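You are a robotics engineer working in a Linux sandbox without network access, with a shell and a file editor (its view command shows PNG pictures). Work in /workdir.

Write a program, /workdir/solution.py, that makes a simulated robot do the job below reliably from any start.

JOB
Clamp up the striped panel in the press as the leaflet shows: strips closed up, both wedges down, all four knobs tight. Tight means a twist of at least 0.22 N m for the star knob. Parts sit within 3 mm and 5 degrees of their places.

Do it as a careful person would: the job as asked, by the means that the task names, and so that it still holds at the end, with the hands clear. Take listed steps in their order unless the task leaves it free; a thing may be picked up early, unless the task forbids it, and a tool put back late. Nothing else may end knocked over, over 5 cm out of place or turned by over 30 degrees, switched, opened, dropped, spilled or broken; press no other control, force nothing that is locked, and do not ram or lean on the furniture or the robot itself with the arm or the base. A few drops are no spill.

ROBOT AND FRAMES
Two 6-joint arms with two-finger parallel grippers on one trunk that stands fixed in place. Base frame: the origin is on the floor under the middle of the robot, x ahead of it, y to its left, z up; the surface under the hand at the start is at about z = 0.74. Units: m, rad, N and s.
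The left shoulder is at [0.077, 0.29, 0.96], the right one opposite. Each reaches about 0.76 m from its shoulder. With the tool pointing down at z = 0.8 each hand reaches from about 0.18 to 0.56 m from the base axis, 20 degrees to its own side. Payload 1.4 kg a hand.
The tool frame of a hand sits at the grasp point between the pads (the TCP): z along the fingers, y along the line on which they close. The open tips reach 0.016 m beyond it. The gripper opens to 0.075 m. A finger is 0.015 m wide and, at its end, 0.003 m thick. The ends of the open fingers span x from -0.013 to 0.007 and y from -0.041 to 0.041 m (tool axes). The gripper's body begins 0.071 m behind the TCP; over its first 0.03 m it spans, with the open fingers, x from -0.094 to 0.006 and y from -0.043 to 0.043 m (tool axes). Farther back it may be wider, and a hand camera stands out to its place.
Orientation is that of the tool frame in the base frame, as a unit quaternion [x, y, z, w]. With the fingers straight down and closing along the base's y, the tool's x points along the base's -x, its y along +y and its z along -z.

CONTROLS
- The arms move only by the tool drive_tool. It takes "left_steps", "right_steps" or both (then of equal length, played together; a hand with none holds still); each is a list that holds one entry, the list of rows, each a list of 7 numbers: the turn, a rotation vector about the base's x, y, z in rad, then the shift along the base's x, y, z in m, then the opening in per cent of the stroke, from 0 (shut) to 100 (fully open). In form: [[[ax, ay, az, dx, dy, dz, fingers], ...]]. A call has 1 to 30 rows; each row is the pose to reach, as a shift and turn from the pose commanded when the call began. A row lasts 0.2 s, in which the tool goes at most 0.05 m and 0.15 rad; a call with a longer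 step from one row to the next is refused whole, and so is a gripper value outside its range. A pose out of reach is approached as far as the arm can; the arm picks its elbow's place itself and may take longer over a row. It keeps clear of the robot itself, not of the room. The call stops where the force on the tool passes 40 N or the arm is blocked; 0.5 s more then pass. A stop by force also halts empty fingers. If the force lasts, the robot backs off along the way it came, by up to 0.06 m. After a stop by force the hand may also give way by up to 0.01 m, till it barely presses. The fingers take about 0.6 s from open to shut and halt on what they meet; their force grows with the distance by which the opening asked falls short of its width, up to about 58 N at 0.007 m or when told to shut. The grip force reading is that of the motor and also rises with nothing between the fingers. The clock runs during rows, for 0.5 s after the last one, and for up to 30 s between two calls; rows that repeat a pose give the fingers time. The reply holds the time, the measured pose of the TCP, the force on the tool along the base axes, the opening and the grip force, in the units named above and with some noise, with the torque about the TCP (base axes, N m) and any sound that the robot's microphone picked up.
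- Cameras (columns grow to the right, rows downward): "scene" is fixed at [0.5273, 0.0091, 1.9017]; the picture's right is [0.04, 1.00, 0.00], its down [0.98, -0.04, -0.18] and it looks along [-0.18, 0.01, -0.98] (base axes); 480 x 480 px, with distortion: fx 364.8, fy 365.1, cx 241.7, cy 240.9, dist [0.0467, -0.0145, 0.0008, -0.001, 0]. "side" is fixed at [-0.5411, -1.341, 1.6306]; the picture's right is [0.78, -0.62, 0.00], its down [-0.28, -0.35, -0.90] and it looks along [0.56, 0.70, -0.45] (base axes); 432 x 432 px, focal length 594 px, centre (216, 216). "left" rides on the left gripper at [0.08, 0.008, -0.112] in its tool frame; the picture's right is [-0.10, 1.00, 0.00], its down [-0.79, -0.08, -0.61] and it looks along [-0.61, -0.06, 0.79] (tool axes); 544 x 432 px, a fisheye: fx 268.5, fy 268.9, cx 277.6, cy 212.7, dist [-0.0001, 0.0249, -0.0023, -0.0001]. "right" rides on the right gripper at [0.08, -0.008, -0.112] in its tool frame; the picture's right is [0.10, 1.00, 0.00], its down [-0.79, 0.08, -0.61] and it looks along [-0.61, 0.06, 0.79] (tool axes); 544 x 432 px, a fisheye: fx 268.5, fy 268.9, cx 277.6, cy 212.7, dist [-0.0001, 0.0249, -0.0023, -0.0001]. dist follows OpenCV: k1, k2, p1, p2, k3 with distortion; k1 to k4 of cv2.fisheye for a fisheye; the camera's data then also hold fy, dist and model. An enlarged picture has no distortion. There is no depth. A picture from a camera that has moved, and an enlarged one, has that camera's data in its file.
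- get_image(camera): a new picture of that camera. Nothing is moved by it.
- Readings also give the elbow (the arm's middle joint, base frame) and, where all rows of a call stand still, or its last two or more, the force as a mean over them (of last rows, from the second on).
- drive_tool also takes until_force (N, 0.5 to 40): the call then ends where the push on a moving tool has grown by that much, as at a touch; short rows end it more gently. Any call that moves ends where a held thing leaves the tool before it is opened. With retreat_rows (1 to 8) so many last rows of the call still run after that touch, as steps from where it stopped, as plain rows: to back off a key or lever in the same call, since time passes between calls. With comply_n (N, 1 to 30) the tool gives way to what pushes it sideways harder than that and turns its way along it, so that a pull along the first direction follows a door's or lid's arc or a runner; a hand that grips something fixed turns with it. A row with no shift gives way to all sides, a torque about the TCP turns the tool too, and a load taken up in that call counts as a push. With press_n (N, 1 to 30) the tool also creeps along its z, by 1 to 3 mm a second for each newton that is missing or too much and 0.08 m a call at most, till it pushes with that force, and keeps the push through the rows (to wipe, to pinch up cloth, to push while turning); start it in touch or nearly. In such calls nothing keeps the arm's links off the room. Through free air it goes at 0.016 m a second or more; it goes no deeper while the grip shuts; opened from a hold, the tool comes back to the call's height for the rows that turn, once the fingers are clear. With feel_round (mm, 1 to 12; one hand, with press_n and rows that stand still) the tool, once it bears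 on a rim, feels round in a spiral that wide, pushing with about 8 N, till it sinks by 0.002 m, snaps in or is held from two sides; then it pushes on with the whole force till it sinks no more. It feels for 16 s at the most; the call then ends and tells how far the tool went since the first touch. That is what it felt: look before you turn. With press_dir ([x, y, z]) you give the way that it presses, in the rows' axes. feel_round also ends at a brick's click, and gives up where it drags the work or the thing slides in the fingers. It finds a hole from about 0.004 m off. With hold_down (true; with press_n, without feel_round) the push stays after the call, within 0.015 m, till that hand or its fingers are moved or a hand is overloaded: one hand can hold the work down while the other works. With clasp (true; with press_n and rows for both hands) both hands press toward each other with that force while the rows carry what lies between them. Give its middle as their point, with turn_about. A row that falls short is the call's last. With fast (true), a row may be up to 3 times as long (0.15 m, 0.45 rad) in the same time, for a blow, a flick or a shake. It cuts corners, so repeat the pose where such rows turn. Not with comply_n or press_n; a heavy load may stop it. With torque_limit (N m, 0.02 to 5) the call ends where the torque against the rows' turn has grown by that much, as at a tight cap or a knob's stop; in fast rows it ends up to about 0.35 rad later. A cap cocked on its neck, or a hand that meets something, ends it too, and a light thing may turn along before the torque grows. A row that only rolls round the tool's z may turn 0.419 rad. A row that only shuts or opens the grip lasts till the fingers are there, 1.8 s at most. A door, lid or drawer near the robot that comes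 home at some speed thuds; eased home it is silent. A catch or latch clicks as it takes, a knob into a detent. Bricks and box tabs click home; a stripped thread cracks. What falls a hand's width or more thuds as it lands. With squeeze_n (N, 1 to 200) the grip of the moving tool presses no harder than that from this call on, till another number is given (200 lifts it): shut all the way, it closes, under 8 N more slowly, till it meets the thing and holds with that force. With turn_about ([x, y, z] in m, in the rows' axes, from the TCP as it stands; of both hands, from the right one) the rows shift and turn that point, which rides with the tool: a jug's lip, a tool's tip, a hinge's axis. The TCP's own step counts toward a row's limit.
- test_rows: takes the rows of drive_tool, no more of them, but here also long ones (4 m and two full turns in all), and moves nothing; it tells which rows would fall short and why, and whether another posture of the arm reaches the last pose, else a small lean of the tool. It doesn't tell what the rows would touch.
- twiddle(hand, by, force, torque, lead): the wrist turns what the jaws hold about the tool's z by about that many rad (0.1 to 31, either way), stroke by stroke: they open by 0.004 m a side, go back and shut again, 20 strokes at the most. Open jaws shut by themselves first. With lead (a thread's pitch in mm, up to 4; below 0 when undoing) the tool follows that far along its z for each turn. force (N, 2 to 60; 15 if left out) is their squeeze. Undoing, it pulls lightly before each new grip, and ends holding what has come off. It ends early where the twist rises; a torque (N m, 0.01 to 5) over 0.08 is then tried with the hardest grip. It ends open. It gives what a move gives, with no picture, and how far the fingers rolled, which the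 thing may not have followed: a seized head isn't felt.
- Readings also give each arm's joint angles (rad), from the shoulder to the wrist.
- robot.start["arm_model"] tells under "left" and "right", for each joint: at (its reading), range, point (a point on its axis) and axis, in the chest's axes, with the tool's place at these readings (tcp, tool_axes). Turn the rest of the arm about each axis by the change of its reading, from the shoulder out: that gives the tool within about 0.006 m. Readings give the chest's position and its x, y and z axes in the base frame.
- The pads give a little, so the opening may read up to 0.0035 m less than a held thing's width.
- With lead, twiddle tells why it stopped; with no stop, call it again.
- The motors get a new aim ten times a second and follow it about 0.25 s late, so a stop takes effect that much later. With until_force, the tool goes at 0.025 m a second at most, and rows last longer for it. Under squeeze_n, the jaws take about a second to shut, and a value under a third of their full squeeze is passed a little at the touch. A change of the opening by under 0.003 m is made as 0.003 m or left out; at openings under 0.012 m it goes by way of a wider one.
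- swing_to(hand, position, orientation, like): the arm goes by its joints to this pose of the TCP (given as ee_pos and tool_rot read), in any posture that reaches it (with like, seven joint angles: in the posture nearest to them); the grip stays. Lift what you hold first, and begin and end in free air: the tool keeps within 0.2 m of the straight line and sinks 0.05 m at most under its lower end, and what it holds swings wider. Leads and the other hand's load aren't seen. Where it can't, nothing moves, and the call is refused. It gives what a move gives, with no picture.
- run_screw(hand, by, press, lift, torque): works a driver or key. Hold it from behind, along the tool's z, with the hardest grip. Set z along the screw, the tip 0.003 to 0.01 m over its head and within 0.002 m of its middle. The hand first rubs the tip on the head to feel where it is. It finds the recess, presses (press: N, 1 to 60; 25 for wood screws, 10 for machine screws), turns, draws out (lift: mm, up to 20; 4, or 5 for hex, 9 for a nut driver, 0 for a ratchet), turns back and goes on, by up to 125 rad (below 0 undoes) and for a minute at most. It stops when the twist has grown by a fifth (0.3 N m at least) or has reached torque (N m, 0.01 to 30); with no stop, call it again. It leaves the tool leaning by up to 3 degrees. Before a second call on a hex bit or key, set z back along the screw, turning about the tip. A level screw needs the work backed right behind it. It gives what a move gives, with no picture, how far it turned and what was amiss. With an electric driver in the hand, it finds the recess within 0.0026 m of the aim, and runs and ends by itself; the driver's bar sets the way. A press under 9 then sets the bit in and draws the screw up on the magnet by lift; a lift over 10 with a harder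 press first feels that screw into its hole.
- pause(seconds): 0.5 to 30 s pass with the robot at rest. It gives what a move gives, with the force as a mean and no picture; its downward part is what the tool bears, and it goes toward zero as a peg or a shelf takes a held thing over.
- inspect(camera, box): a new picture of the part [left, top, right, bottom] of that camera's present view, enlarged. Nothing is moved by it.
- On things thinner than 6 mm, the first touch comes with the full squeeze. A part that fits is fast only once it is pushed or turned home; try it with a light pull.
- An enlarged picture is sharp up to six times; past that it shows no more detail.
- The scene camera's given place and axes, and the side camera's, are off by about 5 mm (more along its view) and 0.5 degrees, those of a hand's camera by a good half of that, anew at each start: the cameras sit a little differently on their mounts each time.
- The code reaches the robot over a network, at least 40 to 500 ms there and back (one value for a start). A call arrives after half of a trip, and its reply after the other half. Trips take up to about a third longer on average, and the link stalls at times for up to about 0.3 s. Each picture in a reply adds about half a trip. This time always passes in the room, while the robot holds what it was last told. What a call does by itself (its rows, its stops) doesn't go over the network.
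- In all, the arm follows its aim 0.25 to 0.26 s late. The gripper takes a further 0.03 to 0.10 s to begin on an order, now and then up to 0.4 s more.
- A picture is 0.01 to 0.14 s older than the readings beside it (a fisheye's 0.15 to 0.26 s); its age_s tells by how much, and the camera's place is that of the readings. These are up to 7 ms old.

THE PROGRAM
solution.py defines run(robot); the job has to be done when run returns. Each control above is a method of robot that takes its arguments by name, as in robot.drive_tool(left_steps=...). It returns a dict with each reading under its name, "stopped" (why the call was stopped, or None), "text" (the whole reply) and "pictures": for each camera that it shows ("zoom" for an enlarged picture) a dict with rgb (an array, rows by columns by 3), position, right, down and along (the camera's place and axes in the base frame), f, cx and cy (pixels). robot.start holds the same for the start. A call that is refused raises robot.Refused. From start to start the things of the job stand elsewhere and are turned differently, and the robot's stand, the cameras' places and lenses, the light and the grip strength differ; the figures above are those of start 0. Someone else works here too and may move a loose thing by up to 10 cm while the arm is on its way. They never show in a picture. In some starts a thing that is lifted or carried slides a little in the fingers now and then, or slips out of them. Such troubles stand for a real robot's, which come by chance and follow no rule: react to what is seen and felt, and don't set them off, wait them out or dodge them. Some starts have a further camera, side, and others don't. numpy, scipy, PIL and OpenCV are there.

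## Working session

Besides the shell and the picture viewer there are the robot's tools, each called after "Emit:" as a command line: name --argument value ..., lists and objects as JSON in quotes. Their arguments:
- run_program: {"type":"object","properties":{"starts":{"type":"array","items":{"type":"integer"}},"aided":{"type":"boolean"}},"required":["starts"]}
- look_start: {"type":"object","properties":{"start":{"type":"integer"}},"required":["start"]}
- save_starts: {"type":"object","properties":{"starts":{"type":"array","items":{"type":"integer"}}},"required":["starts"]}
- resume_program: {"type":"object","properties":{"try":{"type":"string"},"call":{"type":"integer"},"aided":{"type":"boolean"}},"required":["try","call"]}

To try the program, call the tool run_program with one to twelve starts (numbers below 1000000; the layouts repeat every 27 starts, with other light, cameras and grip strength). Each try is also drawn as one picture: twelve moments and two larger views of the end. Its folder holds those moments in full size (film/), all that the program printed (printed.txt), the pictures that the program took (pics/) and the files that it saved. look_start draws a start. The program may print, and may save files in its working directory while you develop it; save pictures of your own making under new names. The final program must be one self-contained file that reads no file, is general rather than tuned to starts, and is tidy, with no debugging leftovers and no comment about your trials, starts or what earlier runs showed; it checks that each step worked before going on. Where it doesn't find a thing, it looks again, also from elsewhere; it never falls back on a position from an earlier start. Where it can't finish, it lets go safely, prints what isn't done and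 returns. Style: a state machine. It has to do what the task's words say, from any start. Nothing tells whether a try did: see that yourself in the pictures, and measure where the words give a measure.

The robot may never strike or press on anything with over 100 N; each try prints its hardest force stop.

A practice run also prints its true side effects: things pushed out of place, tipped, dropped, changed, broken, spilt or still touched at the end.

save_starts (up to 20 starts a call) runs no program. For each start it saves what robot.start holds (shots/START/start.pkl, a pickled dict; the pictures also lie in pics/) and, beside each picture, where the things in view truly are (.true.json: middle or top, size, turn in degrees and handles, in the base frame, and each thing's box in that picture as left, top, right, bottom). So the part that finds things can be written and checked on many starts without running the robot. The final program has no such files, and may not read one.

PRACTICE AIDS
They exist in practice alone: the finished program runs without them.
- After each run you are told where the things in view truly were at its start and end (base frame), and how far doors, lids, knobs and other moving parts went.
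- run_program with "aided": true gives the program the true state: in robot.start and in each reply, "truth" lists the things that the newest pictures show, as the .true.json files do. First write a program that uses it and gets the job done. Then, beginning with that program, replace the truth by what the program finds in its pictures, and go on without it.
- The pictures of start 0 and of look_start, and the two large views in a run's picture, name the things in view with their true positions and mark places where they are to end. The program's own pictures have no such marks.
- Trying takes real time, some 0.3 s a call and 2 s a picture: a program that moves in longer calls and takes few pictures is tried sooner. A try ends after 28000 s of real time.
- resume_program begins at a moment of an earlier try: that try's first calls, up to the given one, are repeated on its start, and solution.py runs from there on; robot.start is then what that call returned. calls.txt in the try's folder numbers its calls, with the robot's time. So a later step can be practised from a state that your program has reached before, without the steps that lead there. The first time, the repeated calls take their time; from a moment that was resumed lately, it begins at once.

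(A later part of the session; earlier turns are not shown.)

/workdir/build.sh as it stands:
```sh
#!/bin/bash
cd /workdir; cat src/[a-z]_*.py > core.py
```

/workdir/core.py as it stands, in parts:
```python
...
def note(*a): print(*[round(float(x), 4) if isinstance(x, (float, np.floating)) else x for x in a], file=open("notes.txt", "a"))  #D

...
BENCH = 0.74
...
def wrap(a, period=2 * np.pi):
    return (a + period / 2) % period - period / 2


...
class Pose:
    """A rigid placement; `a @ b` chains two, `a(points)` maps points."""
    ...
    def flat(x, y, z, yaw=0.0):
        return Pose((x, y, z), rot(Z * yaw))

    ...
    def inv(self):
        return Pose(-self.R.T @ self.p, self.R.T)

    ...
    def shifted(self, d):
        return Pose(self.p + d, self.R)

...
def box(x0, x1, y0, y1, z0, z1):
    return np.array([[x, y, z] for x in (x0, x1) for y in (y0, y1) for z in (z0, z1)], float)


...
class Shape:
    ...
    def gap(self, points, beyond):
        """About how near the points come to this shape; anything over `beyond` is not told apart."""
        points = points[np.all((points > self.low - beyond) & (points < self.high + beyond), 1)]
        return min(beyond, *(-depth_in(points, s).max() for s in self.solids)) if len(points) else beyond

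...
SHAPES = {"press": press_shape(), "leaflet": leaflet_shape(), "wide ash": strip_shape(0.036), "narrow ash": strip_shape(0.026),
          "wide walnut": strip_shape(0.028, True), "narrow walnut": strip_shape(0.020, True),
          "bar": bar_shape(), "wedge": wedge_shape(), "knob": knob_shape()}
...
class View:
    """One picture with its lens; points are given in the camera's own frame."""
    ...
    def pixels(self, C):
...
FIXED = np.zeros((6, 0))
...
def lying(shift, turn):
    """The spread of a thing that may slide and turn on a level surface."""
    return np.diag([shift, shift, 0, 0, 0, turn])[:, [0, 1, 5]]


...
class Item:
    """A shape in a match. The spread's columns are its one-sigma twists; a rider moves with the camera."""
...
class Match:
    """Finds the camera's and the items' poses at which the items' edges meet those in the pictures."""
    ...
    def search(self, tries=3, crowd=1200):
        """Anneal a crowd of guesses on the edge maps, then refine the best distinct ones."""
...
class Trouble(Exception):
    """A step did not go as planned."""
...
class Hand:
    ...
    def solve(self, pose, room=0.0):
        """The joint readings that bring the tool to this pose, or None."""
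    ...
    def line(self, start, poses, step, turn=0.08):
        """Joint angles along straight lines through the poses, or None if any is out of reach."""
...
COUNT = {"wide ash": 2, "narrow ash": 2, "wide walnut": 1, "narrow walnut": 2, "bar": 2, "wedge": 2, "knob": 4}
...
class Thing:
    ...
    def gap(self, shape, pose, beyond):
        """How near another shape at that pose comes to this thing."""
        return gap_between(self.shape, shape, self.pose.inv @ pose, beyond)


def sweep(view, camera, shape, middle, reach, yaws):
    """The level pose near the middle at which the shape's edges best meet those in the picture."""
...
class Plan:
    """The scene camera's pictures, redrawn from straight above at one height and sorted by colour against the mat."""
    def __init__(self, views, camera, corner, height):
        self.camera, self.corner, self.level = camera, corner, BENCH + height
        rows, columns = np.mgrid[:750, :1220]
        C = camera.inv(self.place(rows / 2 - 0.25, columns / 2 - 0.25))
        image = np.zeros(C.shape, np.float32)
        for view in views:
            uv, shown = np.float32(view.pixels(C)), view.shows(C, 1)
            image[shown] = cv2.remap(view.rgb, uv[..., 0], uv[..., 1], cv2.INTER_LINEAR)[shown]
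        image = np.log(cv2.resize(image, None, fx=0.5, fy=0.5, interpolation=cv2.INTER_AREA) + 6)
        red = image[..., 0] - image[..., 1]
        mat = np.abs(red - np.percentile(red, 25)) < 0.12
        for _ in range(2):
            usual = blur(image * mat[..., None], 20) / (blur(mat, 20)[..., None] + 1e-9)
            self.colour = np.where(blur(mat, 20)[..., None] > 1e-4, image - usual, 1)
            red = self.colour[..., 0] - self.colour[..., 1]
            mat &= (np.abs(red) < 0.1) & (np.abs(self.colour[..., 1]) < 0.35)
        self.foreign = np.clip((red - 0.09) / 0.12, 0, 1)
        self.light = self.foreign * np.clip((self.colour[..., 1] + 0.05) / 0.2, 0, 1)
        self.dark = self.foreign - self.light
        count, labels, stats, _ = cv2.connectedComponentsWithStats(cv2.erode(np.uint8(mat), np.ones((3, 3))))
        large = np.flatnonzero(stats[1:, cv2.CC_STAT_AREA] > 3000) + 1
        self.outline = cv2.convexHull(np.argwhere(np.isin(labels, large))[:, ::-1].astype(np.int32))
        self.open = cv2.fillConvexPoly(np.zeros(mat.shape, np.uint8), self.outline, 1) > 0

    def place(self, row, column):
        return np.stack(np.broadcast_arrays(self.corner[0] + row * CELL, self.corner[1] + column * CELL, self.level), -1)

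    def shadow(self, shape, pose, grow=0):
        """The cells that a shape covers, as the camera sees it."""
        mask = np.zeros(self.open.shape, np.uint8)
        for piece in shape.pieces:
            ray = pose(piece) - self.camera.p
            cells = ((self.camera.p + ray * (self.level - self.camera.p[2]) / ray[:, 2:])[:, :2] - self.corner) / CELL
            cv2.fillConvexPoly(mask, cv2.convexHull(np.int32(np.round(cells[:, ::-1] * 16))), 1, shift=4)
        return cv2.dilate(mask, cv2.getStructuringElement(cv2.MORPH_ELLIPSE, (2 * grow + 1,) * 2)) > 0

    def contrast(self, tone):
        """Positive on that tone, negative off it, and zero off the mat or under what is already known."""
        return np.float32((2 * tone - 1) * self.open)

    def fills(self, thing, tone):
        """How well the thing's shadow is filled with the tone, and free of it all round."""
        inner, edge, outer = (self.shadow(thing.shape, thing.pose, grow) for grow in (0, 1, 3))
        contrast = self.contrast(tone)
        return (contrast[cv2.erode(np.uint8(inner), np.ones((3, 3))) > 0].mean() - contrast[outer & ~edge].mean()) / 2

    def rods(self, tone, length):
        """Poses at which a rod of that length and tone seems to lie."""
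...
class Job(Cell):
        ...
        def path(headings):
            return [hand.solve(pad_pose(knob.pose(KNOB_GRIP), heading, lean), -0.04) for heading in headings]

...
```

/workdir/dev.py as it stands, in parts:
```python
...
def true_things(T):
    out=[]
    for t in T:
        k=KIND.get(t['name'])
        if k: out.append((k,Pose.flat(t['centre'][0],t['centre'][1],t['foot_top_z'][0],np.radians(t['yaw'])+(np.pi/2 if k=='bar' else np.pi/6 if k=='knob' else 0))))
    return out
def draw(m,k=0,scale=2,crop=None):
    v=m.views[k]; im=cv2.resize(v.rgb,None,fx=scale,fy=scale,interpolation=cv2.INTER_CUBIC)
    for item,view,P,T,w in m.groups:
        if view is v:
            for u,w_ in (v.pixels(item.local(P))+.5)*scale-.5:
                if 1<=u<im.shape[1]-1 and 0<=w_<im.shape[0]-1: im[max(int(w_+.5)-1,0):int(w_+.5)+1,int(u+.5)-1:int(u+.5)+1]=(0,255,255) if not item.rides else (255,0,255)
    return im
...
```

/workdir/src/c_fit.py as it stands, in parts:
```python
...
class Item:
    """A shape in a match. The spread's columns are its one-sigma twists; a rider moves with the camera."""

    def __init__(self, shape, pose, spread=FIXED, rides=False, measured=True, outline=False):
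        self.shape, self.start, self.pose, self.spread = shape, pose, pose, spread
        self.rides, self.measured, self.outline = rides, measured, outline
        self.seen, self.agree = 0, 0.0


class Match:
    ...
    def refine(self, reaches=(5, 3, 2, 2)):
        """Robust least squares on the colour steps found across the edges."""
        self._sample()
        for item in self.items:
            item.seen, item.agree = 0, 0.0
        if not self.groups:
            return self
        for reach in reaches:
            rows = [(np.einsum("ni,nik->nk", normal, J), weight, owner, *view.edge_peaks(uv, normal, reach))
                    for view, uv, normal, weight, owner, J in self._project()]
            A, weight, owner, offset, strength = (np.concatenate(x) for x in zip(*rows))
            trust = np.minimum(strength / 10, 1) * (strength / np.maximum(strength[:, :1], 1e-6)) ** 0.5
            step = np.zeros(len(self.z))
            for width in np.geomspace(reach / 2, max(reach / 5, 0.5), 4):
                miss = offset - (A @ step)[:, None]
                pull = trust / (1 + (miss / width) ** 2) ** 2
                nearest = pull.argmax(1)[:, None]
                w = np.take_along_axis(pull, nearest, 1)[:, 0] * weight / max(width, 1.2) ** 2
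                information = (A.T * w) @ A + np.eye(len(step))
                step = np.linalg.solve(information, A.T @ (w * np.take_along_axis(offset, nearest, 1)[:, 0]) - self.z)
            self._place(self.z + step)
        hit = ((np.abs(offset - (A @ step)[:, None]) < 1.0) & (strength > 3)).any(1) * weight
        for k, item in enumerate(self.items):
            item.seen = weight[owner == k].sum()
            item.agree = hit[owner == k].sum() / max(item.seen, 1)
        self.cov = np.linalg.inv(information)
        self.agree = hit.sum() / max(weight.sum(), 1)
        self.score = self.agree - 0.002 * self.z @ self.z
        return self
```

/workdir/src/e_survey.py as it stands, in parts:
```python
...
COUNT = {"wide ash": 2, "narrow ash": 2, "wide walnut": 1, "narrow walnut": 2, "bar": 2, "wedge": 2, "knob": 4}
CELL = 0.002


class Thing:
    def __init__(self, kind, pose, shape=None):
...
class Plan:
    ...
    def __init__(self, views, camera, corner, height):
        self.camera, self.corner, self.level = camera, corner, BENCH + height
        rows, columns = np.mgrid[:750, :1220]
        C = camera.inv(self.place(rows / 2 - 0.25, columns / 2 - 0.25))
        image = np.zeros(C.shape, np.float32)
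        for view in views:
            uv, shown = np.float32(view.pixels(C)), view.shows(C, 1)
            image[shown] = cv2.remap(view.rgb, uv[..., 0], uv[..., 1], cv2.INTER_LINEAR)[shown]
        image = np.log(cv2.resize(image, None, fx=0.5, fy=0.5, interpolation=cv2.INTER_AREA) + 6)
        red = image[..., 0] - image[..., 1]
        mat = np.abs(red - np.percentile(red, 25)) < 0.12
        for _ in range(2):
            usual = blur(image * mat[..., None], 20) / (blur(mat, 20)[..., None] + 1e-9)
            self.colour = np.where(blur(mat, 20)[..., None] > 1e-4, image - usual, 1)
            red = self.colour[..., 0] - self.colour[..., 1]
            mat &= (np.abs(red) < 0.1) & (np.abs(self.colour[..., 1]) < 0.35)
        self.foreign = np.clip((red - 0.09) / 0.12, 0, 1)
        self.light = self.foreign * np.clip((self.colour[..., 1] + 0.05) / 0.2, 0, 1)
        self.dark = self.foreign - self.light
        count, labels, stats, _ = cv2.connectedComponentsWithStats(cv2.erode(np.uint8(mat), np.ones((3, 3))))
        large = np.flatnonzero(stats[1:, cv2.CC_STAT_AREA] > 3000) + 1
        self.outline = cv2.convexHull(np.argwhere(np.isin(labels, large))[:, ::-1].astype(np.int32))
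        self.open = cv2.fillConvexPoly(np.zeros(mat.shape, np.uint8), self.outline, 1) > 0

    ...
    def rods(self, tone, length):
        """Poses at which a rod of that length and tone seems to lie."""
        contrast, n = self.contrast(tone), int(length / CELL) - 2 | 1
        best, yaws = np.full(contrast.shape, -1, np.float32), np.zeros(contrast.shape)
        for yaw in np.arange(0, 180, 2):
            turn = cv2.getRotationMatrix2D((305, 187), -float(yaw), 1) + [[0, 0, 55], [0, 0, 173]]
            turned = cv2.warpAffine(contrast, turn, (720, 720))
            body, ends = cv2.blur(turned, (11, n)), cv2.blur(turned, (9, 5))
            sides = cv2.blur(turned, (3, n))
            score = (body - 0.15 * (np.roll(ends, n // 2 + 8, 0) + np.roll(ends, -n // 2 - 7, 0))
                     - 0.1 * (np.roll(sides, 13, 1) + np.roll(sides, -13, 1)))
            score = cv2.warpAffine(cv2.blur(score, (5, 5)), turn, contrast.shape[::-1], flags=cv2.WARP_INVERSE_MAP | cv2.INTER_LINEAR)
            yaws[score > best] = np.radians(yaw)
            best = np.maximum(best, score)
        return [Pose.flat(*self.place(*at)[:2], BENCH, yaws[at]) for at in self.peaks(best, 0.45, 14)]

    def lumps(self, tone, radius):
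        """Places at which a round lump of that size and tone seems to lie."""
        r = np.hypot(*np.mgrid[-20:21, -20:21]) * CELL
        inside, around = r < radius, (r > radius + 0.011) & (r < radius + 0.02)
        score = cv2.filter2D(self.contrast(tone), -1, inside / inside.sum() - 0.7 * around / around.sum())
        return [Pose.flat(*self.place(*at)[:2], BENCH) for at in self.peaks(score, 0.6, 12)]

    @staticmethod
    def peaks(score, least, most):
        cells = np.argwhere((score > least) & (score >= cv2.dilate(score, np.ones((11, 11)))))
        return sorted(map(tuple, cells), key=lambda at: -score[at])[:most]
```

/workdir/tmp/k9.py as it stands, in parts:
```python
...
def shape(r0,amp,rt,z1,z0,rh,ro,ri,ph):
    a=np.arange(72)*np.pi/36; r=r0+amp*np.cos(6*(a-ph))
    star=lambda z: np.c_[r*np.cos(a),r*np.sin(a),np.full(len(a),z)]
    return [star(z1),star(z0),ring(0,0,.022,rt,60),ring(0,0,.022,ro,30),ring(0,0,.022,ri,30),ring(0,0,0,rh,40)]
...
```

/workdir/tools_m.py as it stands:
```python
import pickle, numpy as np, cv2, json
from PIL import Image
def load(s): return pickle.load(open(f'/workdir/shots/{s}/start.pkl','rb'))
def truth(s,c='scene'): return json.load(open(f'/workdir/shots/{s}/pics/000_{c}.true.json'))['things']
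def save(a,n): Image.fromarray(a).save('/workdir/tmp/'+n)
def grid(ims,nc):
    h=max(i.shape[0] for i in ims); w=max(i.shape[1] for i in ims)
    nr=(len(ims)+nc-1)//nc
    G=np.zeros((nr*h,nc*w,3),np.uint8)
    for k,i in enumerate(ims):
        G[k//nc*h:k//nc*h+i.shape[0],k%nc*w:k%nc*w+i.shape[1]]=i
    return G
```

View /workdir/tmp/v.png

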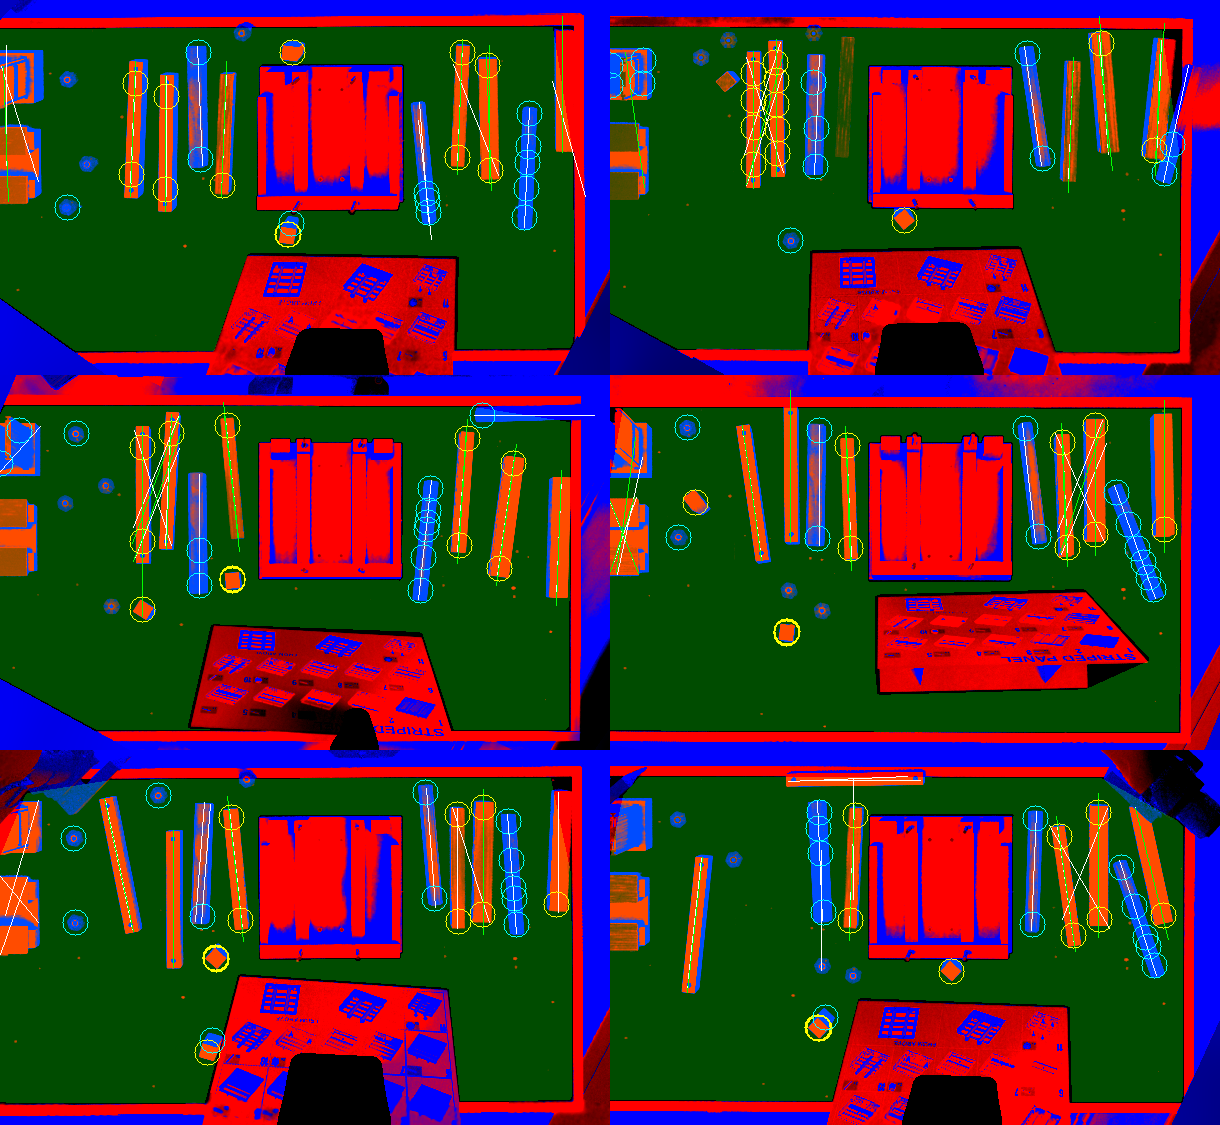

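```bash
cd /workdir && python3 - <<'E'
s=open('src/e_survey.py').read()
a=s.index('        self.foreign = np.clip'); b=s.index('    def place(')
s=s[:a]+'''        bright = self.colour[..., 1]
        foreign = np.maximum(np.clip((red - 0.09) / 0.12, 0, 1), np.clip((bright - 0.35) / 0.15, 0, 1))
        light = foreign * np.clip((bright + 0.05) / 0.2, 0, 1)
        self.tones = {"any": foreign, "light": light, "dark": foreign - light}
        _, labels, stats, _ = cv2.connectedComponentsWithStats(cv2.erode(np.uint8(mat), np.ones((3, 3))))
        large = np.flatnonzero(stats[1:, cv2.CC_STAT_AREA] > 3000) + 1
        outline = cv2.boxPoints(cv2.minAreaRect(np.argwhere(np.isin(labels, large))[:, ::-1].astype(np.int32)))
        self.mat = cv2.fillConvexPoly(np.zeros(mat.shape, np.uint8), np.int32(np.round(outline)), 1) > 0
        self.known = np.zeros(mat.shape, bool)

'''+s[b:]
s=s.replace("np.zeros(self.open.shape, np.uint8)","np.zeros(self.mat.shape, np.uint8)")
s=s.replace('''        return np.float32((2 * tone - 1) * self.open)''','''        area = cv2.dilate(np.uint8(self.mat), np.ones((15, 15))) if tone == "dark" else self.mat
        return np.float32((2 * self.tones[tone] - 1) * area * ~self.known)''')
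s=s.replace('''    def fills(self, thing, tone):
        """How well the thing's shadow is filled with the tone, and free of it all round."""
        inner, edge, outer = (self.shadow(thing.shape, thing.pose, grow) for grow in (0, 1, 3))
        contrast = self.contrast(tone)
        return (contrast[cv2.erode(np.uint8(inner), np.ones((3, 3))) > 0].mean() - contrast[outer & ~edge].mean()) / 2
''','''    def fills(self, thing):
        """How well the thing's shadow stands out from the mat, with bare mat all round."""
        inner, outer = (self.shadow(thing.shape, thing.pose, grow) for grow in (0, 3))
        contrast = self.contrast("any")
        return (contrast[inner].sum() / (inner.sum() + 1) - contrast[outer & ~inner].sum() / ((outer & ~inner).sum() + 1)) / 2
''')
s+='''

class Survey:
    """Finds the things on the bench with the scene camera."""

    def __init__(self, robot):
        self.robot, self.camera, self.views = robot, None, []

    def photograph(self, press=None):
        """Take the whole picture and enlargements of the bench round the press, which is found first if need be."""
        whole = View(self.robot.get_image(camera="scene")["pictures"]["scene"])
        self.views, camera = [whole], self.camera or whole.given
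        pose = press.pose if press else sweep(whole, camera, SHAPES["press"], (0.5, 0), (0.2, 0.25), np.radians(np.arange(-15, 16, 3)))
        for x in (-0.26, 0.05):
            for y in (-0.64, -0.345, -0.05, 0.245):
                uv = whole.pixels(camera.inv(box(x, x + 0.31, y, y + 0.295, 0, 0.02) + pose.p))
                low, high = np.clip(uv.min(0) - 2, 0, whole.size), np.clip(uv.max(0) + 2, 0, whole.size)
                if (high - low).min() > 20:
                    self.views.append(View(self.robot.inspect(camera="scene", box=[int(a) for a in (*low, *high)])["pictures"]["zoom"]))
        return pose

    def find_press(self):
        press = Item(SHAPES["press"], self.photograph(), lying(0.004, 0.02))
        match = Match(self.views, self.views[0].given, 0.012 * np.eye(6)[:, 2:3], [press]).search()
        if press.agree < 0.6:
            raise Trouble("the press is not in view")
        self.camera = match.camera
        return Thing("press", press.pose)

    def fit(self, kind, pose, spread, others):
        """The thing of that kind that fits best near the pose, and the share of its edges that is seen there."""
        item = Item(SHAPES[kind], pose, spread)
        near = [Item(other.shape, other.pose, measured=False) for other in others if other.gap(item.shape, pose, 0.1) < 0.1]
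        Match(self.views, self.camera, FIXED, [item] + near).search(2, 240)
        return Thing(kind, item.pose), item.agree * min(item.seen / 30, 1)

    def find_leaflet(self, press):
        pose = sweep(self.views[0], self.camera, SHAPES["leaflet"], press.pose((0.24, 0, 0))[:2], (0.12, 0.28), np.radians(np.arange(-30, 31, 2)))
        item = Item(SHAPES["leaflet"], pose, lying(0.004, 0.02))
        Match(self.views[:1], self.camera, FIXED, [item]).search()
        return [Thing("leaflet", item.pose)] if item.agree > 0.5 else []

    def find_loose(self, press, placed):
        """The leaflet, the parts that are not yet in the press, and whatever else stands on the mat."""
        found = self.find_leaflet(press)
        plan = Plan(self.views, self.camera, press.pose.p[:2] - [0.27, 0.66], 0.018)
        for thing in [press] + placed + found:
            plan.known |= plan.shadow(thing.shape, thing.pose, 2)

        def choose(guesses, least):
            rated = []
            for kind, pose, spread in guesses:
                thing, agree = self.fit(kind, pose, spread, [press] + found)
                rated.append((agree + plan.fills(thing), thing))
                note("  guess", kind, thing.pose.p[:2] * 1e3, round(np.degrees(thing.pose.yaw)), round(agree, 2), round(plan.fills(thing), 2))  #D
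            for quality, thing in sorted(rated, key=lambda e: -e[0]):
                wanted = sum(other.kind == thing.kind for other in found + placed) < COUNT[thing.kind]
                if quality > least and wanted and all(other.gap(thing.shape, thing.pose, 0.01) > -0.004 for other in found):
                    found.append(thing)
                    thing.quality = quality  #D
                    plan.known |= plan.shadow(thing.shape, thing.pose, 1)

        choose([(kind, pose, lying(0.004, 0.015)) for tone, length, kinds in (
            ("light", 0.24, ("wide ash", "narrow ash")), ("light", 0.272, ("bar",)), ("dark", 0.24, ("wide walnut", "narrow walnut")))
            for pose in plan.rods(tone, length) for kind in kinds], 1.0)
        lumps = plan.lumps("any", 0.016)
        choose([("knob", pose, lying(0.003, 0.3)) for pose in lumps]
               + [("wedge", pose.shifted(0.005 * (self.camera.p - pose.p) * [1, 1, 0]) @ Pose.flat(0, 0, 0, k * np.pi / 4), lying(0.003, 0.2))
                  for pose in lumps for k in range(8)], 1.0)
        self.plan = plan  #D
        return found
'''
open('src/e_survey.py','w').write(s)
E
./build.sh; cat > tmp/s3.py <<'E'
import sys,glob; sys.path.insert(0,'/workdir')
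from dev import *
import core,os
class Rep:
    def __init__(s,tiles): s.t=list(tiles); s.i=0
    def get_image(s,camera): s.i=0; return {'pictures':{'scene':s.t[0]}}
    def inspect(s,camera,box): s.i+=1; return {'pictures':{'zoom':s.t[min(s.i,len(s.t)-1)]}}
def check(name,tiles,T,show=False):
    lines=[]; core.note=lambda *a:lines.append(' '.join(map(str,a)))
    t0=time.time(); S=Survey(Rep(tiles)); press=S.find_press(); F=S.find_loose(press,[])
    tt=[(k,p@Pose.flat(0,0,0,np.pi/2) if k=='wedge' else p) for k,p in true_things(T)]
    pp=press.pose.p; off=Pose.flat(.415+.05*round((pp[0]-.415)/.05),-.07+.05*round((pp[1]+.07)/.05),BENCH)@press.pose.inv
    out=[]; used=set()
    for t in F:
        if t.kind not in COUNT: continue
        p=off@t.pose; k,q=min(tt,key=lambda e:np.linalg.norm(e[1].p-p.p)); d=np.linalg.norm((q.p-p.p)[:2])*1e3
        dy=np.degrees(wrap(p.yaw-q.yaw,{'knob':np.pi/3,'wedge':2*np.pi}.get(k,np.pi))); used.add(id(q))
        out.append(f"{''.join(w[0] for w in t.kind.split())}{t.quality:.1f}"+('' if k==t.kind and d<4 and abs(dy)<(2 if t.shape.radius>.1 else 8) else f'[!{k} {d:.0f}mm {dy:.0f}]'))
    miss=[(k,p.p[:2]) for k,p in tt if id(p) not in used]
    print(name,' '.join(out),'MISS %s'%miss if miss else '',[t.kind for t in F if t.kind not in COUNT],f'{time.time()-t0:.0f}s',flush=True)
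    if show: print('\n'.join(lines))
    return S,F
if __name__=='__main__':
  for s in eval(sys.argv[1]):
    L=pickle.load(open(f'/workdir/runs/008_start{s}/log.pkl','rb')); check(s,L['tiles'],L['truth'],len(sys.argv)>2)
E
python3 tmp/s3.py "(16,14,2,23,5,18)"
```

```text
16 wa2.0 b1.9 b1.9 nw1.9 na1.9 ww1.9 na1.9 nw1.9 wa1.7 w1.9 w1.9 k1.4 k1.4[!knob 2mm -11] k1.4 MISS [('knob', array([ 0.36, -0.24]))] ['leaflet'] 11s
14 ww2.0 na1.9 nw1.9 na1.9[!bar 16mm 0] b1.9 wa1.8 wa1.8 b1.8 nw1.1[!wide walnut 1mm 0] w1.9 w1.7[!wedge 1mm 179] k1.5 k1.3 MISS [('narrow walnut', array([0.54, 0.56])), ('narrow ash', array([0.54, 0.34])), ('wedge', array([0.72, 0.01])), ('knob', array([ 0.38, -0.34])), ('knob', array([ 0.36, -0.17]))] ['leaflet'] 11s
2 b1.9 nw1.9 na1.9 na1.9[!bar 16mm 0] b1.9 wa1.8 ww1.8 wa1.7 nw1.4 w1.8 w1.8 k1.4 k1.0[!wedge 0mm -92] k1.0[!wedge 1mm -91] MISS [('narrow ash', array([0.38, 0.25])), ('knob', array([ 0.4 , -0.55])), ('knob', array([ 0.37, -0.47])), ('knob', array([ 0.61, -0.46]))] ['leaflet'] 11s
23 b2.0 ww1.9 na1.9 nw1.9 nw1.9 wa1.9 b1.9 na1.9[!bar 16mm 0] wa1.8 w1.9 w1.9 k1.5 k1.4 k1.3[!knob 1mm -24] MISS [('narrow ash', array([0.38, 0.28])), ('knob', array([ 0.58, -0.27]))] ['leaflet'] 11s
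5 b2.0 na1.9 na1.9 b1.9 ww1.9 wa1.9 wa1.8 nw1.8 w1.8 w1.7 k1.4[!knob 2mm -8] k1.4[!knob 2mm 15] k1.4 MISS [('narrow walnut', array([0.39, 0.13])), ('knob', array([ 0.25, -0.23]))] ['leaflet'] 11s
18 nw2.0 na2.0 b2.0 nw1.9 ww1.9 na1.9 wa1.8 b1.6[!narrow ash 16mm 0] wa1.5 w2.0 w1.9 k1.4 k1.4 k1.4 k1.4 MISS [('wedge', array([0.62, 0.1 ])), ('bar', array([ 0.25, -0.09]))] ['leaflet'] 11s
```

```bash
cd /workdir && python3 - <<'E'
s=open('src/c_fit.py').read()
s=s.replace('''            item.agree = hit[owner == k].sum() / max(item.seen, 1)
''','''            item.agree = hit[owner == k].sum() / max(item.seen, 1)
            mine = A[owner == k, item.own]
            if mine.size:
                whole = (mine.T * weight[owner == k]) @ mine
                whole += 1e-4 * np.diag(whole.diagonal()) + 1e-3 * np.eye(len(whole))
                item.firm = np.linalg.eigvals(np.linalg.solve(whole, (mine.T * hit[owner == k]) @ mine)).real.min()
''')
s=s.replace("self.seen, self.agree = 0, 0.0","self.seen, self.agree, self.firm = 0, 0.0, 0.0").replace("item.seen, item.agree = 0, 0.0","item.seen, item.agree, item.firm = 0, 0.0, 0.0")
s=s.replace('''a rider moves with the camera."""''','''a rider moves with the camera.

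    A match tells how much of its edges is in view (seen), which share of that meets an edge in the
    picture (agree), and that share for the edges that fix its least certain motion (firm).
    """''')
open('src/c_fit.py','w').write(s)
s=open('src/e_survey.py').read()
s=s.replace("item.agree * min(item.seen / 30, 1)","(item.agree + item.firm) / 2 * min(item.seen / 30, 1)")
s=s.replace("all(other.gap(thing.shape, thing.pose, 0.01) > -0.004 for other in found)","taken[plan.shadow(thing.shape, thing.pose)].mean() < 0.4")
s=s.replace("                    plan.known |= plan.shadow(thing.shape, thing.pose, 1)\n","                    taken[plan.shadow(thing.shape, thing.pose)] = True\n                    plan.known |= plan.shadow(thing.shape, thing.pose, 1)\n")
s=s.replace("        def choose(guesses, least):","        taken = np.zeros(plan.known.shape, bool)\n\n        def choose(guesses, least):")
open('src/e_survey.py','w').write(s)
E
./build.sh; python3 tmp/s3.py "(16,14,2,23,5,18)";  python3 tmp/s3.py "(2,)" v | grep "guess knob"; python3 tmp/s3.py "(5,)" v | grep "guess.*walnut"
cat > tmp/s4.py <<'E'
import sys; sys.path.insert(0,'/workdir/tmp')
from s3 import *
ims=[]
for s in (2,14,23,5):
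    L=pickle.load(open(f'/workdir/runs/008_start{s}/log.pkl','rb')); S=Survey(Rep(L['tiles'])); press=S.find_press(); pp=press.pose.p
    off=press.pose@Pose.flat(.415+.05*round((pp[0]-.415)/.05),-.07+.05*round((pp[1]+.07)/.05),BENCH).inv
    for k,p in true_things(L['truth']):
        if k=='knob':
            it=Item(SHAPES[k],off@p,lying(.003,.1)); m=Match(S.views,S.camera,FIXED,[it]).search(2,240)
            v=max(m.groups,key=lambda g:len(g[2]))[1]; c=v.pixels(S.camera.inv(it.pose((0,0,.015)))).astype(int)
            im=draw(m,S.views.index(v),4); a=im[max(c[1]*4-110,0):c[1]*4+110,max(c[0]*4-110,0):c[0]*4+110].copy()
            cv2.putText(a,f'{it.agree:.2f} {it.firm:.2f}',(3,14),0,.5,(255,255,0)); ims.append(a)
save(grid(ims,8),'v.jpg')
E
python3 tmp/s4.py
```

```text
16 wa2.0 na1.9 nw1.9 b1.9 b1.9 ww1.9 na1.9 nw1.8 wa1.7 w1.9 w1.8 k1.3 k1.3 k1.3[!knob 2mm -11] MISS [('knob', array([ 0.36, -0.24]))] ['leaflet'] 11s
14 ww2.0 na1.9 nw1.9 b1.8 na1.8 b1.8 wa1.7 wa1.7 w1.9 w1.7 k1.4 k1.2 MISS [('narrow walnut', array([0.54, 0.56])), ('knob', array([ 0.38, -0.34])), ('knob', array([ 0.36, -0.17]))] ['leaflet'] 10s
2 nw1.9 b1.8 wa1.8 ww1.8 na1.7 b1.7 wa1.7 na1.7 nw1.3 w1.8 w1.7 k1.4 k1.3 k1.3 k1.3[!knob 2mm -14]  ['leaflet'] 10s
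23 b2.0 ww1.9 na1.9 nw1.9 b1.9 nw1.9 wa1.9 wa1.8 na1.7 w1.9 w1.8 k1.5 k1.5 k1.3 k1.2[!knob 1mm -27]  ['leaflet'] 10s
5 b1.9 na1.9 ww1.9 na1.8 wa1.8 b1.8 nw1.8 wa1.7 w1.8 w1.7 k1.3[!knob 2mm -8] k1.3[!knob 2mm -15] k1.3 MISS [('narrow walnut', array([0.39, 0.13])), ('knob', array([ 0.25, -0.23]))] ['leaflet'] 10s
18 nw2.0 na2.0 b1.9 nw1.9 ww1.9 na1.8 wa1.8 wa1.5 w1.9 w1.7 k1.4 k1.3 k1.3 k1.3[!knob 2mm 19] MISS [('bar', array([ 0.25, -0.09]))] ['leaflet'] 11s
  guess knob [ 547.19 -220.43] 1 0.29 0.7
  guess knob [ 547.7  -220.42] 5 0.29 0.71
  guess knob [ 606.89 -393.52] -7 0.24 0.56
  guess knob [ 254.19 -535.65] 10 0.77 0.58
  guess knob [ 319.33 -626.53] 5 0.32 0.35
  guess knob [ 249.01 -622.42] -8 0.41 0.39
  guess knob [ 510.06 -625.16] -3 0.25 0.28
  guess knob [ 598.19 -464.33] 24 0.8 0.53
  guess knob [ 411.11 -629.03] 3 0.33 0.31
  guess knob [ 357.54 -475.63] 20 0.83 0.53
  guess knob [ 392.67 -556.68] 1 0.84 0.48
  guess knob [ 762.26 -687.42] 0 0.0 0.35
  guess wide walnut [442.26 293.88] 4 0.53 0.76
  guess narrow walnut [442.   296.44] 4 0.81 0.95
  guess wide walnut [ 419.76 -329.  ] 178 0.92 0.96
  guess narrow walnut [ 419.96 -324.98] 178 0.54 0.53
```

View /workdir/tmp/v.jpg

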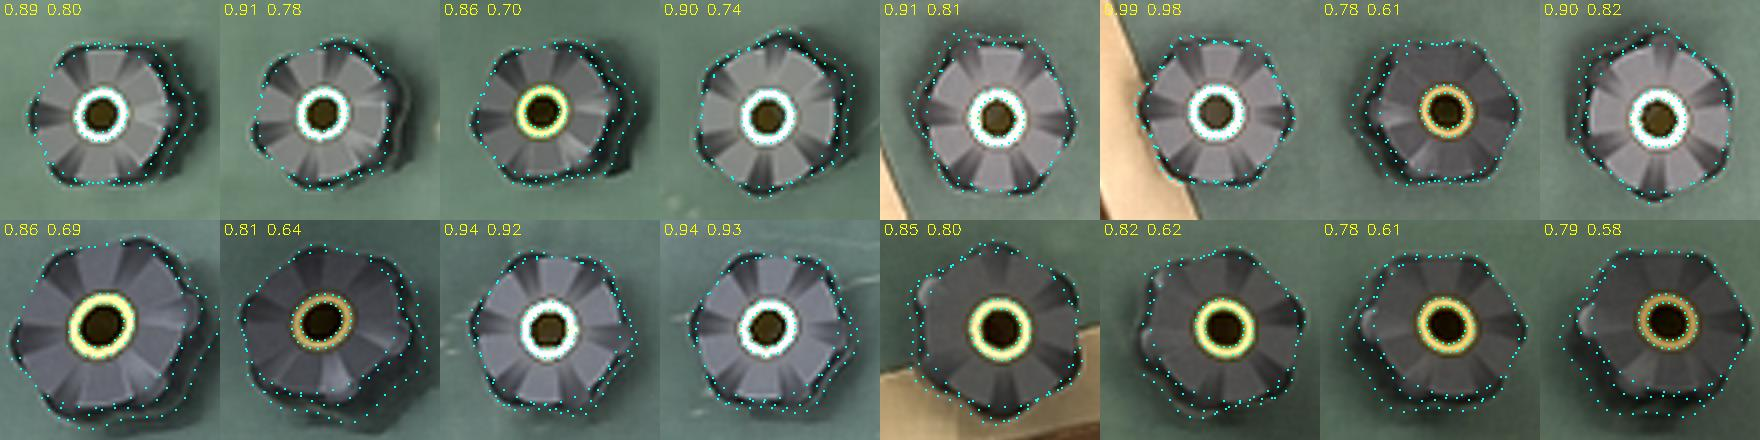

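```bash
cd /workdir && cat > tmp/s5.py <<'E'
import sys; sys.path.insert(0,'/workdir/tmp')
from s3 import *
ims=[]
for s in (14,5,18,2):
    L=pickle.load(open(f'/workdir/runs/008_start{s}/log.pkl','rb')); S=Survey(Rep(L['tiles'])); press=S.find_press()
    pl=Plan(S.views,S.camera,press.pose.p[:2]-[.27,.66],.018); pl.known|=pl.shadow(press.shape,press.pose,2)
    im=np.uint8(np.stack([pl.tones['light'],pl.mat*.3,pl.tones['dark']],-1)*255)
    for tone,l in (('light',.24),('light',.272),('dark',.24)):
        for p in pl.rods(tone,l):
            a=(p([[-l/2,0,0],[l/2,0,0]])[:,:2]-pl.corner)/CELL; cv2.line(im,*map(tuple,a[:,::-1].astype(int).tolist()),(255,255,255) if l<.25 else (0,255,0))
    ims.append(im[:240])
save(grid(ims,2),'v.png')
E
python3 tmp/s5.py
```

```text
(no output)
```

View /workdir/tmp/v.png

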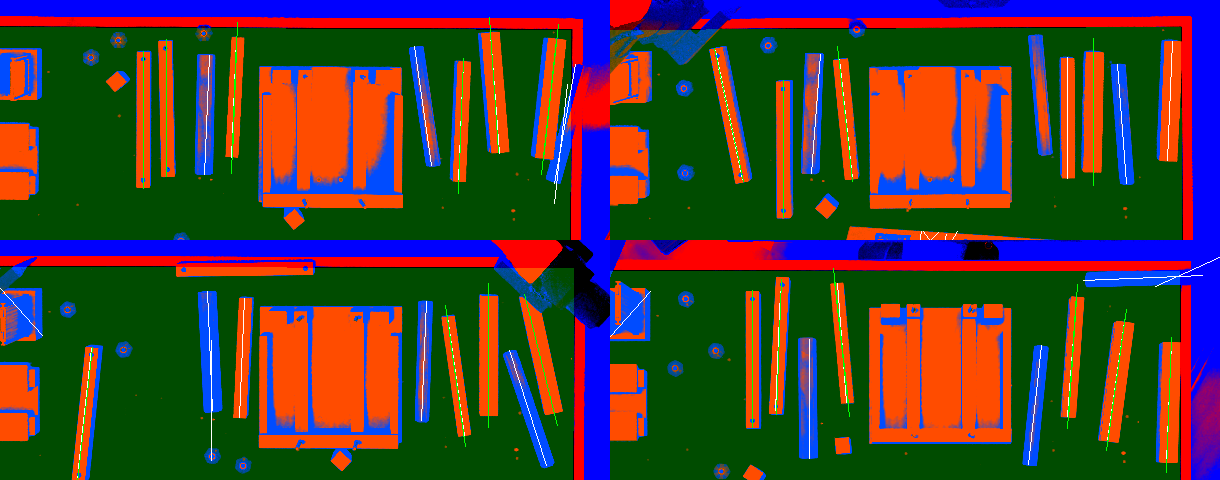

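```bash
cd /workdir && cat > tmp/s6.py <<'E'
import sys; sys.path.insert(0,'/workdir/tmp')
from s3 import *
pp=pickle.load(open('tmp/presspos.pkl','rb')); D={}
for s in range(40):
    v=View(load(s)['pictures']['scene']); it=Item(SHAPES['press'],Pose(pp[s]),lying(.004,.02)); m=Match([v],v.given,FIXED,[it]).search(); p=it.pose.p
    off=it.pose@Pose.flat(.415+.05*round((p[0]-.415)/.05),-.07+.05*round((p[1]+.07)/.05),BENCH).inv
    pl=Plan([v],v.given,p[:2]-[.27,.66],.018)
    for k,q in true_things(truth(s)):
        if k in('knob','wedge'): continue
        c=((off@q)(np.c_[np.linspace(-.1,.1,30),np.zeros((30,2))])[:,:2]-pl.corner)/CELL
        c=np.median(pl.colour[tuple(np.round(c).astype(int).clip(0,[374,609]).T)],0)
        D.setdefault(k.split()[-1],[]).append([c[1],c[0]-c[1],c[1]-c[2]])
im=np.zeros((500,1000,3),np.uint8)
for (k,v),col in zip(D.items(),[(255,255,255),(255,80,80),(255,200,0)]):
    v=np.array(v); print(k,col,len(v),np.percentile(v,[2,10,50,90,98],axis=0).T)
    for a in v:
        cv2.circle(im,(int(200+a[0]*200),int(450-a[1]*450)),2,col,-1); cv2.circle(im,(int(700+a[0]*200),int(350-a[2]*450)),2,col,-1)
save(im,'v.png')
E
python3 tmp/s6.py
```

```text
ash (255, 255, 255) 160 [[ 0.29  0.73  0.84  0.98  1.07]
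 [ 0.09  0.15  0.23  0.25  0.26]
 [-0.11  0.01  0.06  0.07  0.08]]
walnut (255, 80, 80) 120 [[-0.28 -0.16  0.03  0.19  0.46]
 [ 0.16  0.34  0.4   0.45  0.46]
 [-0.05  0.01  0.04  0.07  0.08]]
bar (255, 200, 0) 80 [[0.42 0.45 0.53 0.63 0.73]
 [0.2  0.31 0.36 0.39 0.4 ]
 [0.15 0.23 0.25 0.28 0.31]]
```

View /workdir/tmp/v.png

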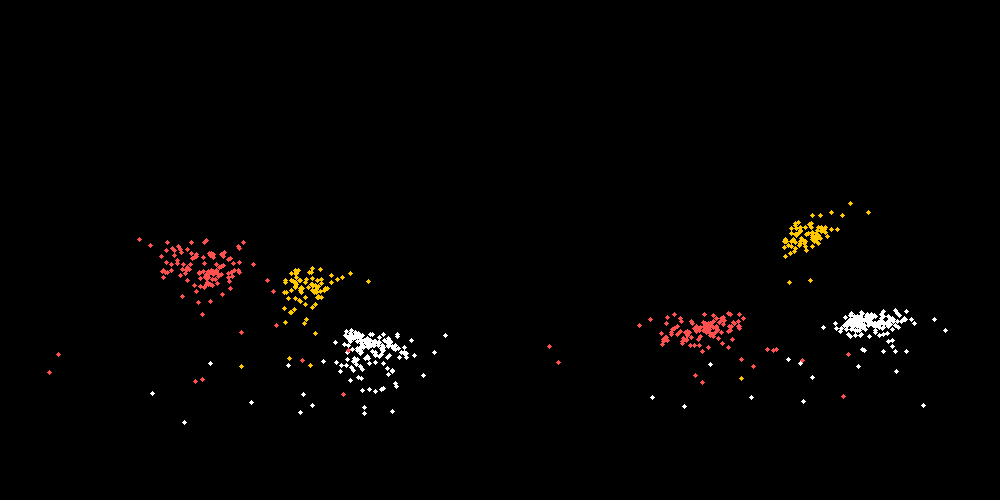

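```bash
cd /workdir && python3 - <<'E'
s=open('src/e_survey.py').read()
s=s.replace("CELL = 0.002\n",'''CELL = 0.002
# Each wood against the mat, in logarithms: its brightness, its red over green and its green over blue.
WOODS = {"ash": (0.84, 0.22, 0.06), "walnut": (0.03, 0.40, 0.04), "bar": (0.53, 0.36, 0.25)}
''')
s=s.replace('''        image = np.log(cv2.resize(image, None, fx=0.5, fy=0.5, interpolation=cv2.INTER_AREA) + 6)
''','''        self.fine = np.log(image[..., :2].mean(-1) + 20)
        image = np.log(cv2.resize(image, None, fx=0.5, fy=0.5, interpolation=cv2.INTER_AREA) + 6)
''')
s=s.replace('''        light = foreign * np.clip((bright + 0.05) / 0.2, 0, 1)
        self.tones = {"any": foreign, "light": light, "dark": foreign - light}
''','''        traits = np.stack([bright, red, self.colour[..., 1] - self.colour[..., 2]], -1)
        likeness = np.array([1 / (1 + (((traits - wood) / [0.15, 0.1, 0.06]) ** 2).sum(-1)) ** 3 for wood in WOODS.values()])
        self.tones = dict(zip(WOODS, foreign * likeness / likeness.sum(0)), any=foreign)
        self.tones["wedge"] = foreign - self.tones["walnut"]
        self.tones["knob"] = np.maximum(foreign, np.clip(-bright / 0.3, 0, 1))
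''')
s=s.replace('''        area = cv2.dilate(np.uint8(self.mat), np.ones((15, 15))) if tone == "dark" else self.mat
''','''        area = 0.4 * self.mat + 0.6 * cv2.dilate(np.uint8(self.mat), np.ones((19, 19)))
''')
s=s.replace('''        contrast = self.contrast("any")
        return (contrast[inner].sum() / (inner.sum() + 1) - contrast[outer & ~inner].sum() / ((outer & ~inner).sum() + 1)) / 2
''','''        filled, around = self.contrast("any")[inner], self.contrast(thing.kind.split()[-1])[outer & ~inner]
        return (filled.sum() / (len(filled) + 1) - around.sum() / (len(around) + 1)) / 2
''')
s=s.replace('''    @staticmethod
    def peaks''','''    def rings(self):
        """Places of a bright ring with a dark eye, as on a knob."""
        r = np.hypot(*np.mgrid[-13:14, -13:14])
        eye, bright, dark = (cv2.filter2D(self.fine, -1, zone / zone.sum()) for zone in (r < 3.3, (r > 4.4) & (r < 6), (r > 8) & (r < 13)))
        score = np.minimum(bright - eye, bright - dark) * np.kron(self.contrast("any") != 0, np.ones((2, 2)))
        places = [self.place(row / 2 - 0.25, column / 2 - 0.25) for row, column in self.peaks(score, 0.2, 8)]
        return [Pose.flat(*(place + 0.0035 * (self.camera.p - place))[:2], BENCH) for place in places]

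    @staticmethod
    def peaks''')
a=s.index('        choose([(kind, pose, lying(0.004, 0.015))'); b=s.index('        self.plan = plan')
s=s[:a]+'''        choose([(kind, pose, lying(0.004, 0.015)) for wood in WOODS for pose in plan.rods(wood, 0.272 if wood == "bar" else 0.24)
                for kind in COUNT if kind.endswith(wood)], 1.0)
        choose([("knob", pose, lying(0.0015, 0.3)) for pose in plan.rings()], 0.9)
        choose([("wedge", pose.shifted(0.015 * (self.camera.p - pose.p) * [1, 1, 0]) @ Pose.flat(0, 0, 0, k * np.pi / 4), lying(0.003, 0.2))
                for pose in plan.lumps("wedge", 0.014) for k in range(8)], 1.0)
'''+s[b:]
s=s.replace("self.peaks(best, 0.45, 14)","self.peaks(best, 0.4, 10)").replace("self.peaks(score, 0.6, 12)","self.peaks(score, 0.6, 5)")
open('src/e_survey.py','w').write(s)
E
./build.sh; python3 tmp/s3.py "(16,14,2,23,5,18)" v > tmp/o.txt; grep -v guess tmp/o.txt; grep guess tmp/o.txt | awk '{q=$(NF-1)+$NF; k=$2; if($2=="wide"||$2=="narrow")k=$2"_"$3; printf "%s %.1f\n",k,q}' | sort | uniq -c | awk '{a[$2]=a[$2]" "$3"x"$1} END{for(k in a)print k,a[k]}'
```

```text
16 na2.0 wa2.0 b1.9 nw1.9 b1.9 ww1.9 na1.9 nw1.8 wa1.8 w1.9 w1.9 MISS [('knob', array([ 0.7 , -0.59])), ('knob', array([ 0.36, -0.24])), ('knob', array([ 0.45, -0.59])), ('knob', array([ 0.62, -0.55]))] ['leaflet'] 9s
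14 ww1.9 na1.9 nw1.9 b1.8 na1.8 wa1.8 b1.8 wa1.7 nw1.5 k1.0 k0.9 w1.9 w1.7 MISS [('knob', array([ 0.78, -0.22])), ('knob', array([ 0.41, -0.4 ]))] ['leaflet'] 9s
2 nw1.9 wa1.9 b1.8 ww1.8 b1.8 wa1.7 na1.7 na1.6 nw1.4 w1.9 w1.8 MISS [('knob', array([ 0.4 , -0.55])), ('knob', array([ 0.37, -0.47])), ('knob', array([ 0.27, -0.53])), ('knob', array([ 0.61, -0.46]))] ['leaflet'] 10s
23 b2.0 ww1.9 nw1.9 na1.9 b1.9 nw1.9 wa1.9 wa1.8 na1.7 k1.0 k0.9 w1.9 w1.8 MISS [('knob', array([ 0.47, -0.49])), ('knob', array([ 0.25, -0.47]))] ['leaflet'] 9s
5 b1.9 na1.9 ww1.9 na1.9 wa1.9 nw1.8 b1.8 wa1.8 nw1.8 k1.0 w1.8 w1.7 MISS [('knob', array([ 0.28, -0.41])), ('knob', array([ 0.37, -0.58])), ('knob', array([ 0.54, -0.58]))] ['leaflet'] 9s
18 na2.0 nw2.0 b1.9 nw1.9 ww1.9 na1.8 wa1.8 b1.7 wa1.6 w2.0 w1.7 MISS [('knob', array([ 0.33, -0.44])), ('knob', array([ 0.41, -0.33])), ('knob', array([ 0.64, -0.09])), ('knob', array([ 0.63, -0.15]))] ['leaflet'] 9s
wide_walnut  0.3x1 0.5x1 0.6x4 1.0x1 1.2x1 1.3x3 1.4x5 1.5x3 1.8x1 1.9x5
wedge  0.4x7 0.5x17 0.6x22 0.7x19 0.8x29 0.9x24 1.0x29 1.1x17 1.2x26 1.3x10 1.4x9 1.5x9 1.7x7 1.8x4 1.9x10 2.0x1
narrow_walnut  0.3x1 0.5x2 0.6x4 1.1x3 1.2x3 1.4x1 1.5x1 1.8x3 1.9x7
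wide_ash  0.3x5 0.4x6 0.5x3 0.7x1 1.0x1 1.1x1 1.2x4 1.3x5 1.4x2 1.6x1 1.7x2 1.8x5 1.9x3 2.0x1
knob  0.0x1 0.1x1 0.2x1 0.3x15 0.4x3 0.5x1 0.6x3 0.7x3 0.8x11 0.9x5 1.0x3
narrow_ash  0.3x5 0.4x7 0.5x2 0.7x2 1.0x1 1.1x2 1.2x7 1.3x2 1.6x1 1.7x2 1.8x2 1.9x5 2.0x2
bar  0.3x1 0.4x3 0.5x3 0.6x1 1.0x1 1.1x2 1.7x1 1.8x3 1.9x7 2.0x1
```

```bash
cd /workdir && python3 - <<'E'
s=open('src/e_survey.py').read()
s=s.replace('''        filled, around = self.contrast("any")[inner], self.contrast(thing.kind.split()[-1])[outer & ~inner]
''','''        own = self.contrast(thing.kind.split()[-1])
        filled, around = np.maximum(own, self.contrast("any"))[inner], np.minimum(own, self.contrast("any"))[outer & ~inner]
''')
open('src/e_survey.py','w').write(s)
E
./build.sh; python3 tmp/s3.py "(16,14,2,5)" v > tmp/o.txt; grep  "guess knob\|^[0-9]" tmp/o.txt | cut -c1-150
```

```text
16 na2.0 wa2.0 b1.9 nw1.9 b1.9 ww1.9 na1.9 nw1.8 wa1.8 k1.7 k1.7 k1.6[!knob 2mm -10] k1.2 w1.9 w1.9  ['leaflet'] 9s
  guess knob [ 450.71 -594.42] 9 0.75 0.95
  guess knob [ 358.13 -247.01] 11 0.75 0.48
  guess knob [ 619.67 -555.62] 15 0.69 0.96
  guess knob [ 706.05 -595.78] 9 0.75 0.95
  guess knob [962.98 423.11] 0 0.04 0.2
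  guess knob [ 614.56 -546.69] 3 0.48 0.79
  guess knob [ 447.31 -584.87] 1 0.48 0.77
14 ww1.9 na1.9 nw1.9 b1.8 na1.8 wa1.8 b1.8 wa1.7 nw1.5 k1.6[!knob 1mm 20] k1.6 k1.5 k1.3 w1.9 w1.7  ['leaflet'] 9s
  guess knob [ 768.97 -213.63] 0 0.64 0.95
  guess knob [ 354.99 -168.32] 31 0.97 0.36
  guess knob [ 403.12 -393.27] -1 0.84 0.76
  guess knob [ 368.73 -338.28] -24 0.85 0.66
  guess knob [ 405.81 -542.62] -1 0.48 0.03
  guess knob [ 483.4  -544.38] 14 0.24 0.14
  guess knob [ 768.07 -214.11] -10 0.59 0.96
  guess knob [ 398.01 -567.36] 0 0.2 0.31
2 nw1.9 wa1.9 b1.8 ww1.8 b1.8 wa1.7 na1.7 na1.6 nw1.4 k1.6 k1.6 k1.6 k1.5[!knob 2mm -13] w1.9 w1.8  ['leaflet'] 9s
  guess knob [ 254.17 -535.64] 10 0.77 0.85
  guess knob [ 357.55 -475.63] 20 0.84 0.78
  guess knob [ 392.67 -556.65] 1 0.84 0.75
  guess knob [ 598.14 -464.39] 14 0.76 0.75
  guess knob [ 301.08 -666.14] -8 0.28 0.0
  guess knob [ 299.21 -673.36] -1 0.33 0.0
  guess knob [ 225.64 -668.62] 0 0.21 0.14
  guess knob [ 242.68 -670.95] -4 0.35 0.13
5 b1.9 na1.9 na1.9 ww1.9 wa1.9 nw1.8 b1.8 wa1.8 nw1.8 k1.7 k1.6[!knob 2mm -8] k1.6[!knob 2mm -17] k1.3 w1.8 w1.7  ['leaflet'] 9s
  guess knob [ 283.3  -413.57] 14 0.67 0.91
  guess knob [ 251.02 -237.  ] -11 0.82 0.44
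  guess knob [ 368.81 -581.75] 9 0.68 0.96
  guess knob [ 537.6  -579.26] 10 0.68 0.97
  guess knob [ 314.11 -682.25] 3 0.36 0.16
  guess knob [ 269.06 -679.17] 7 0.29 0.38
  guess knob [ 394.78 -721.54] 7 0.19 0.15
  guess knob [ 300.77 -677.15] 0 0.31 0.36
```

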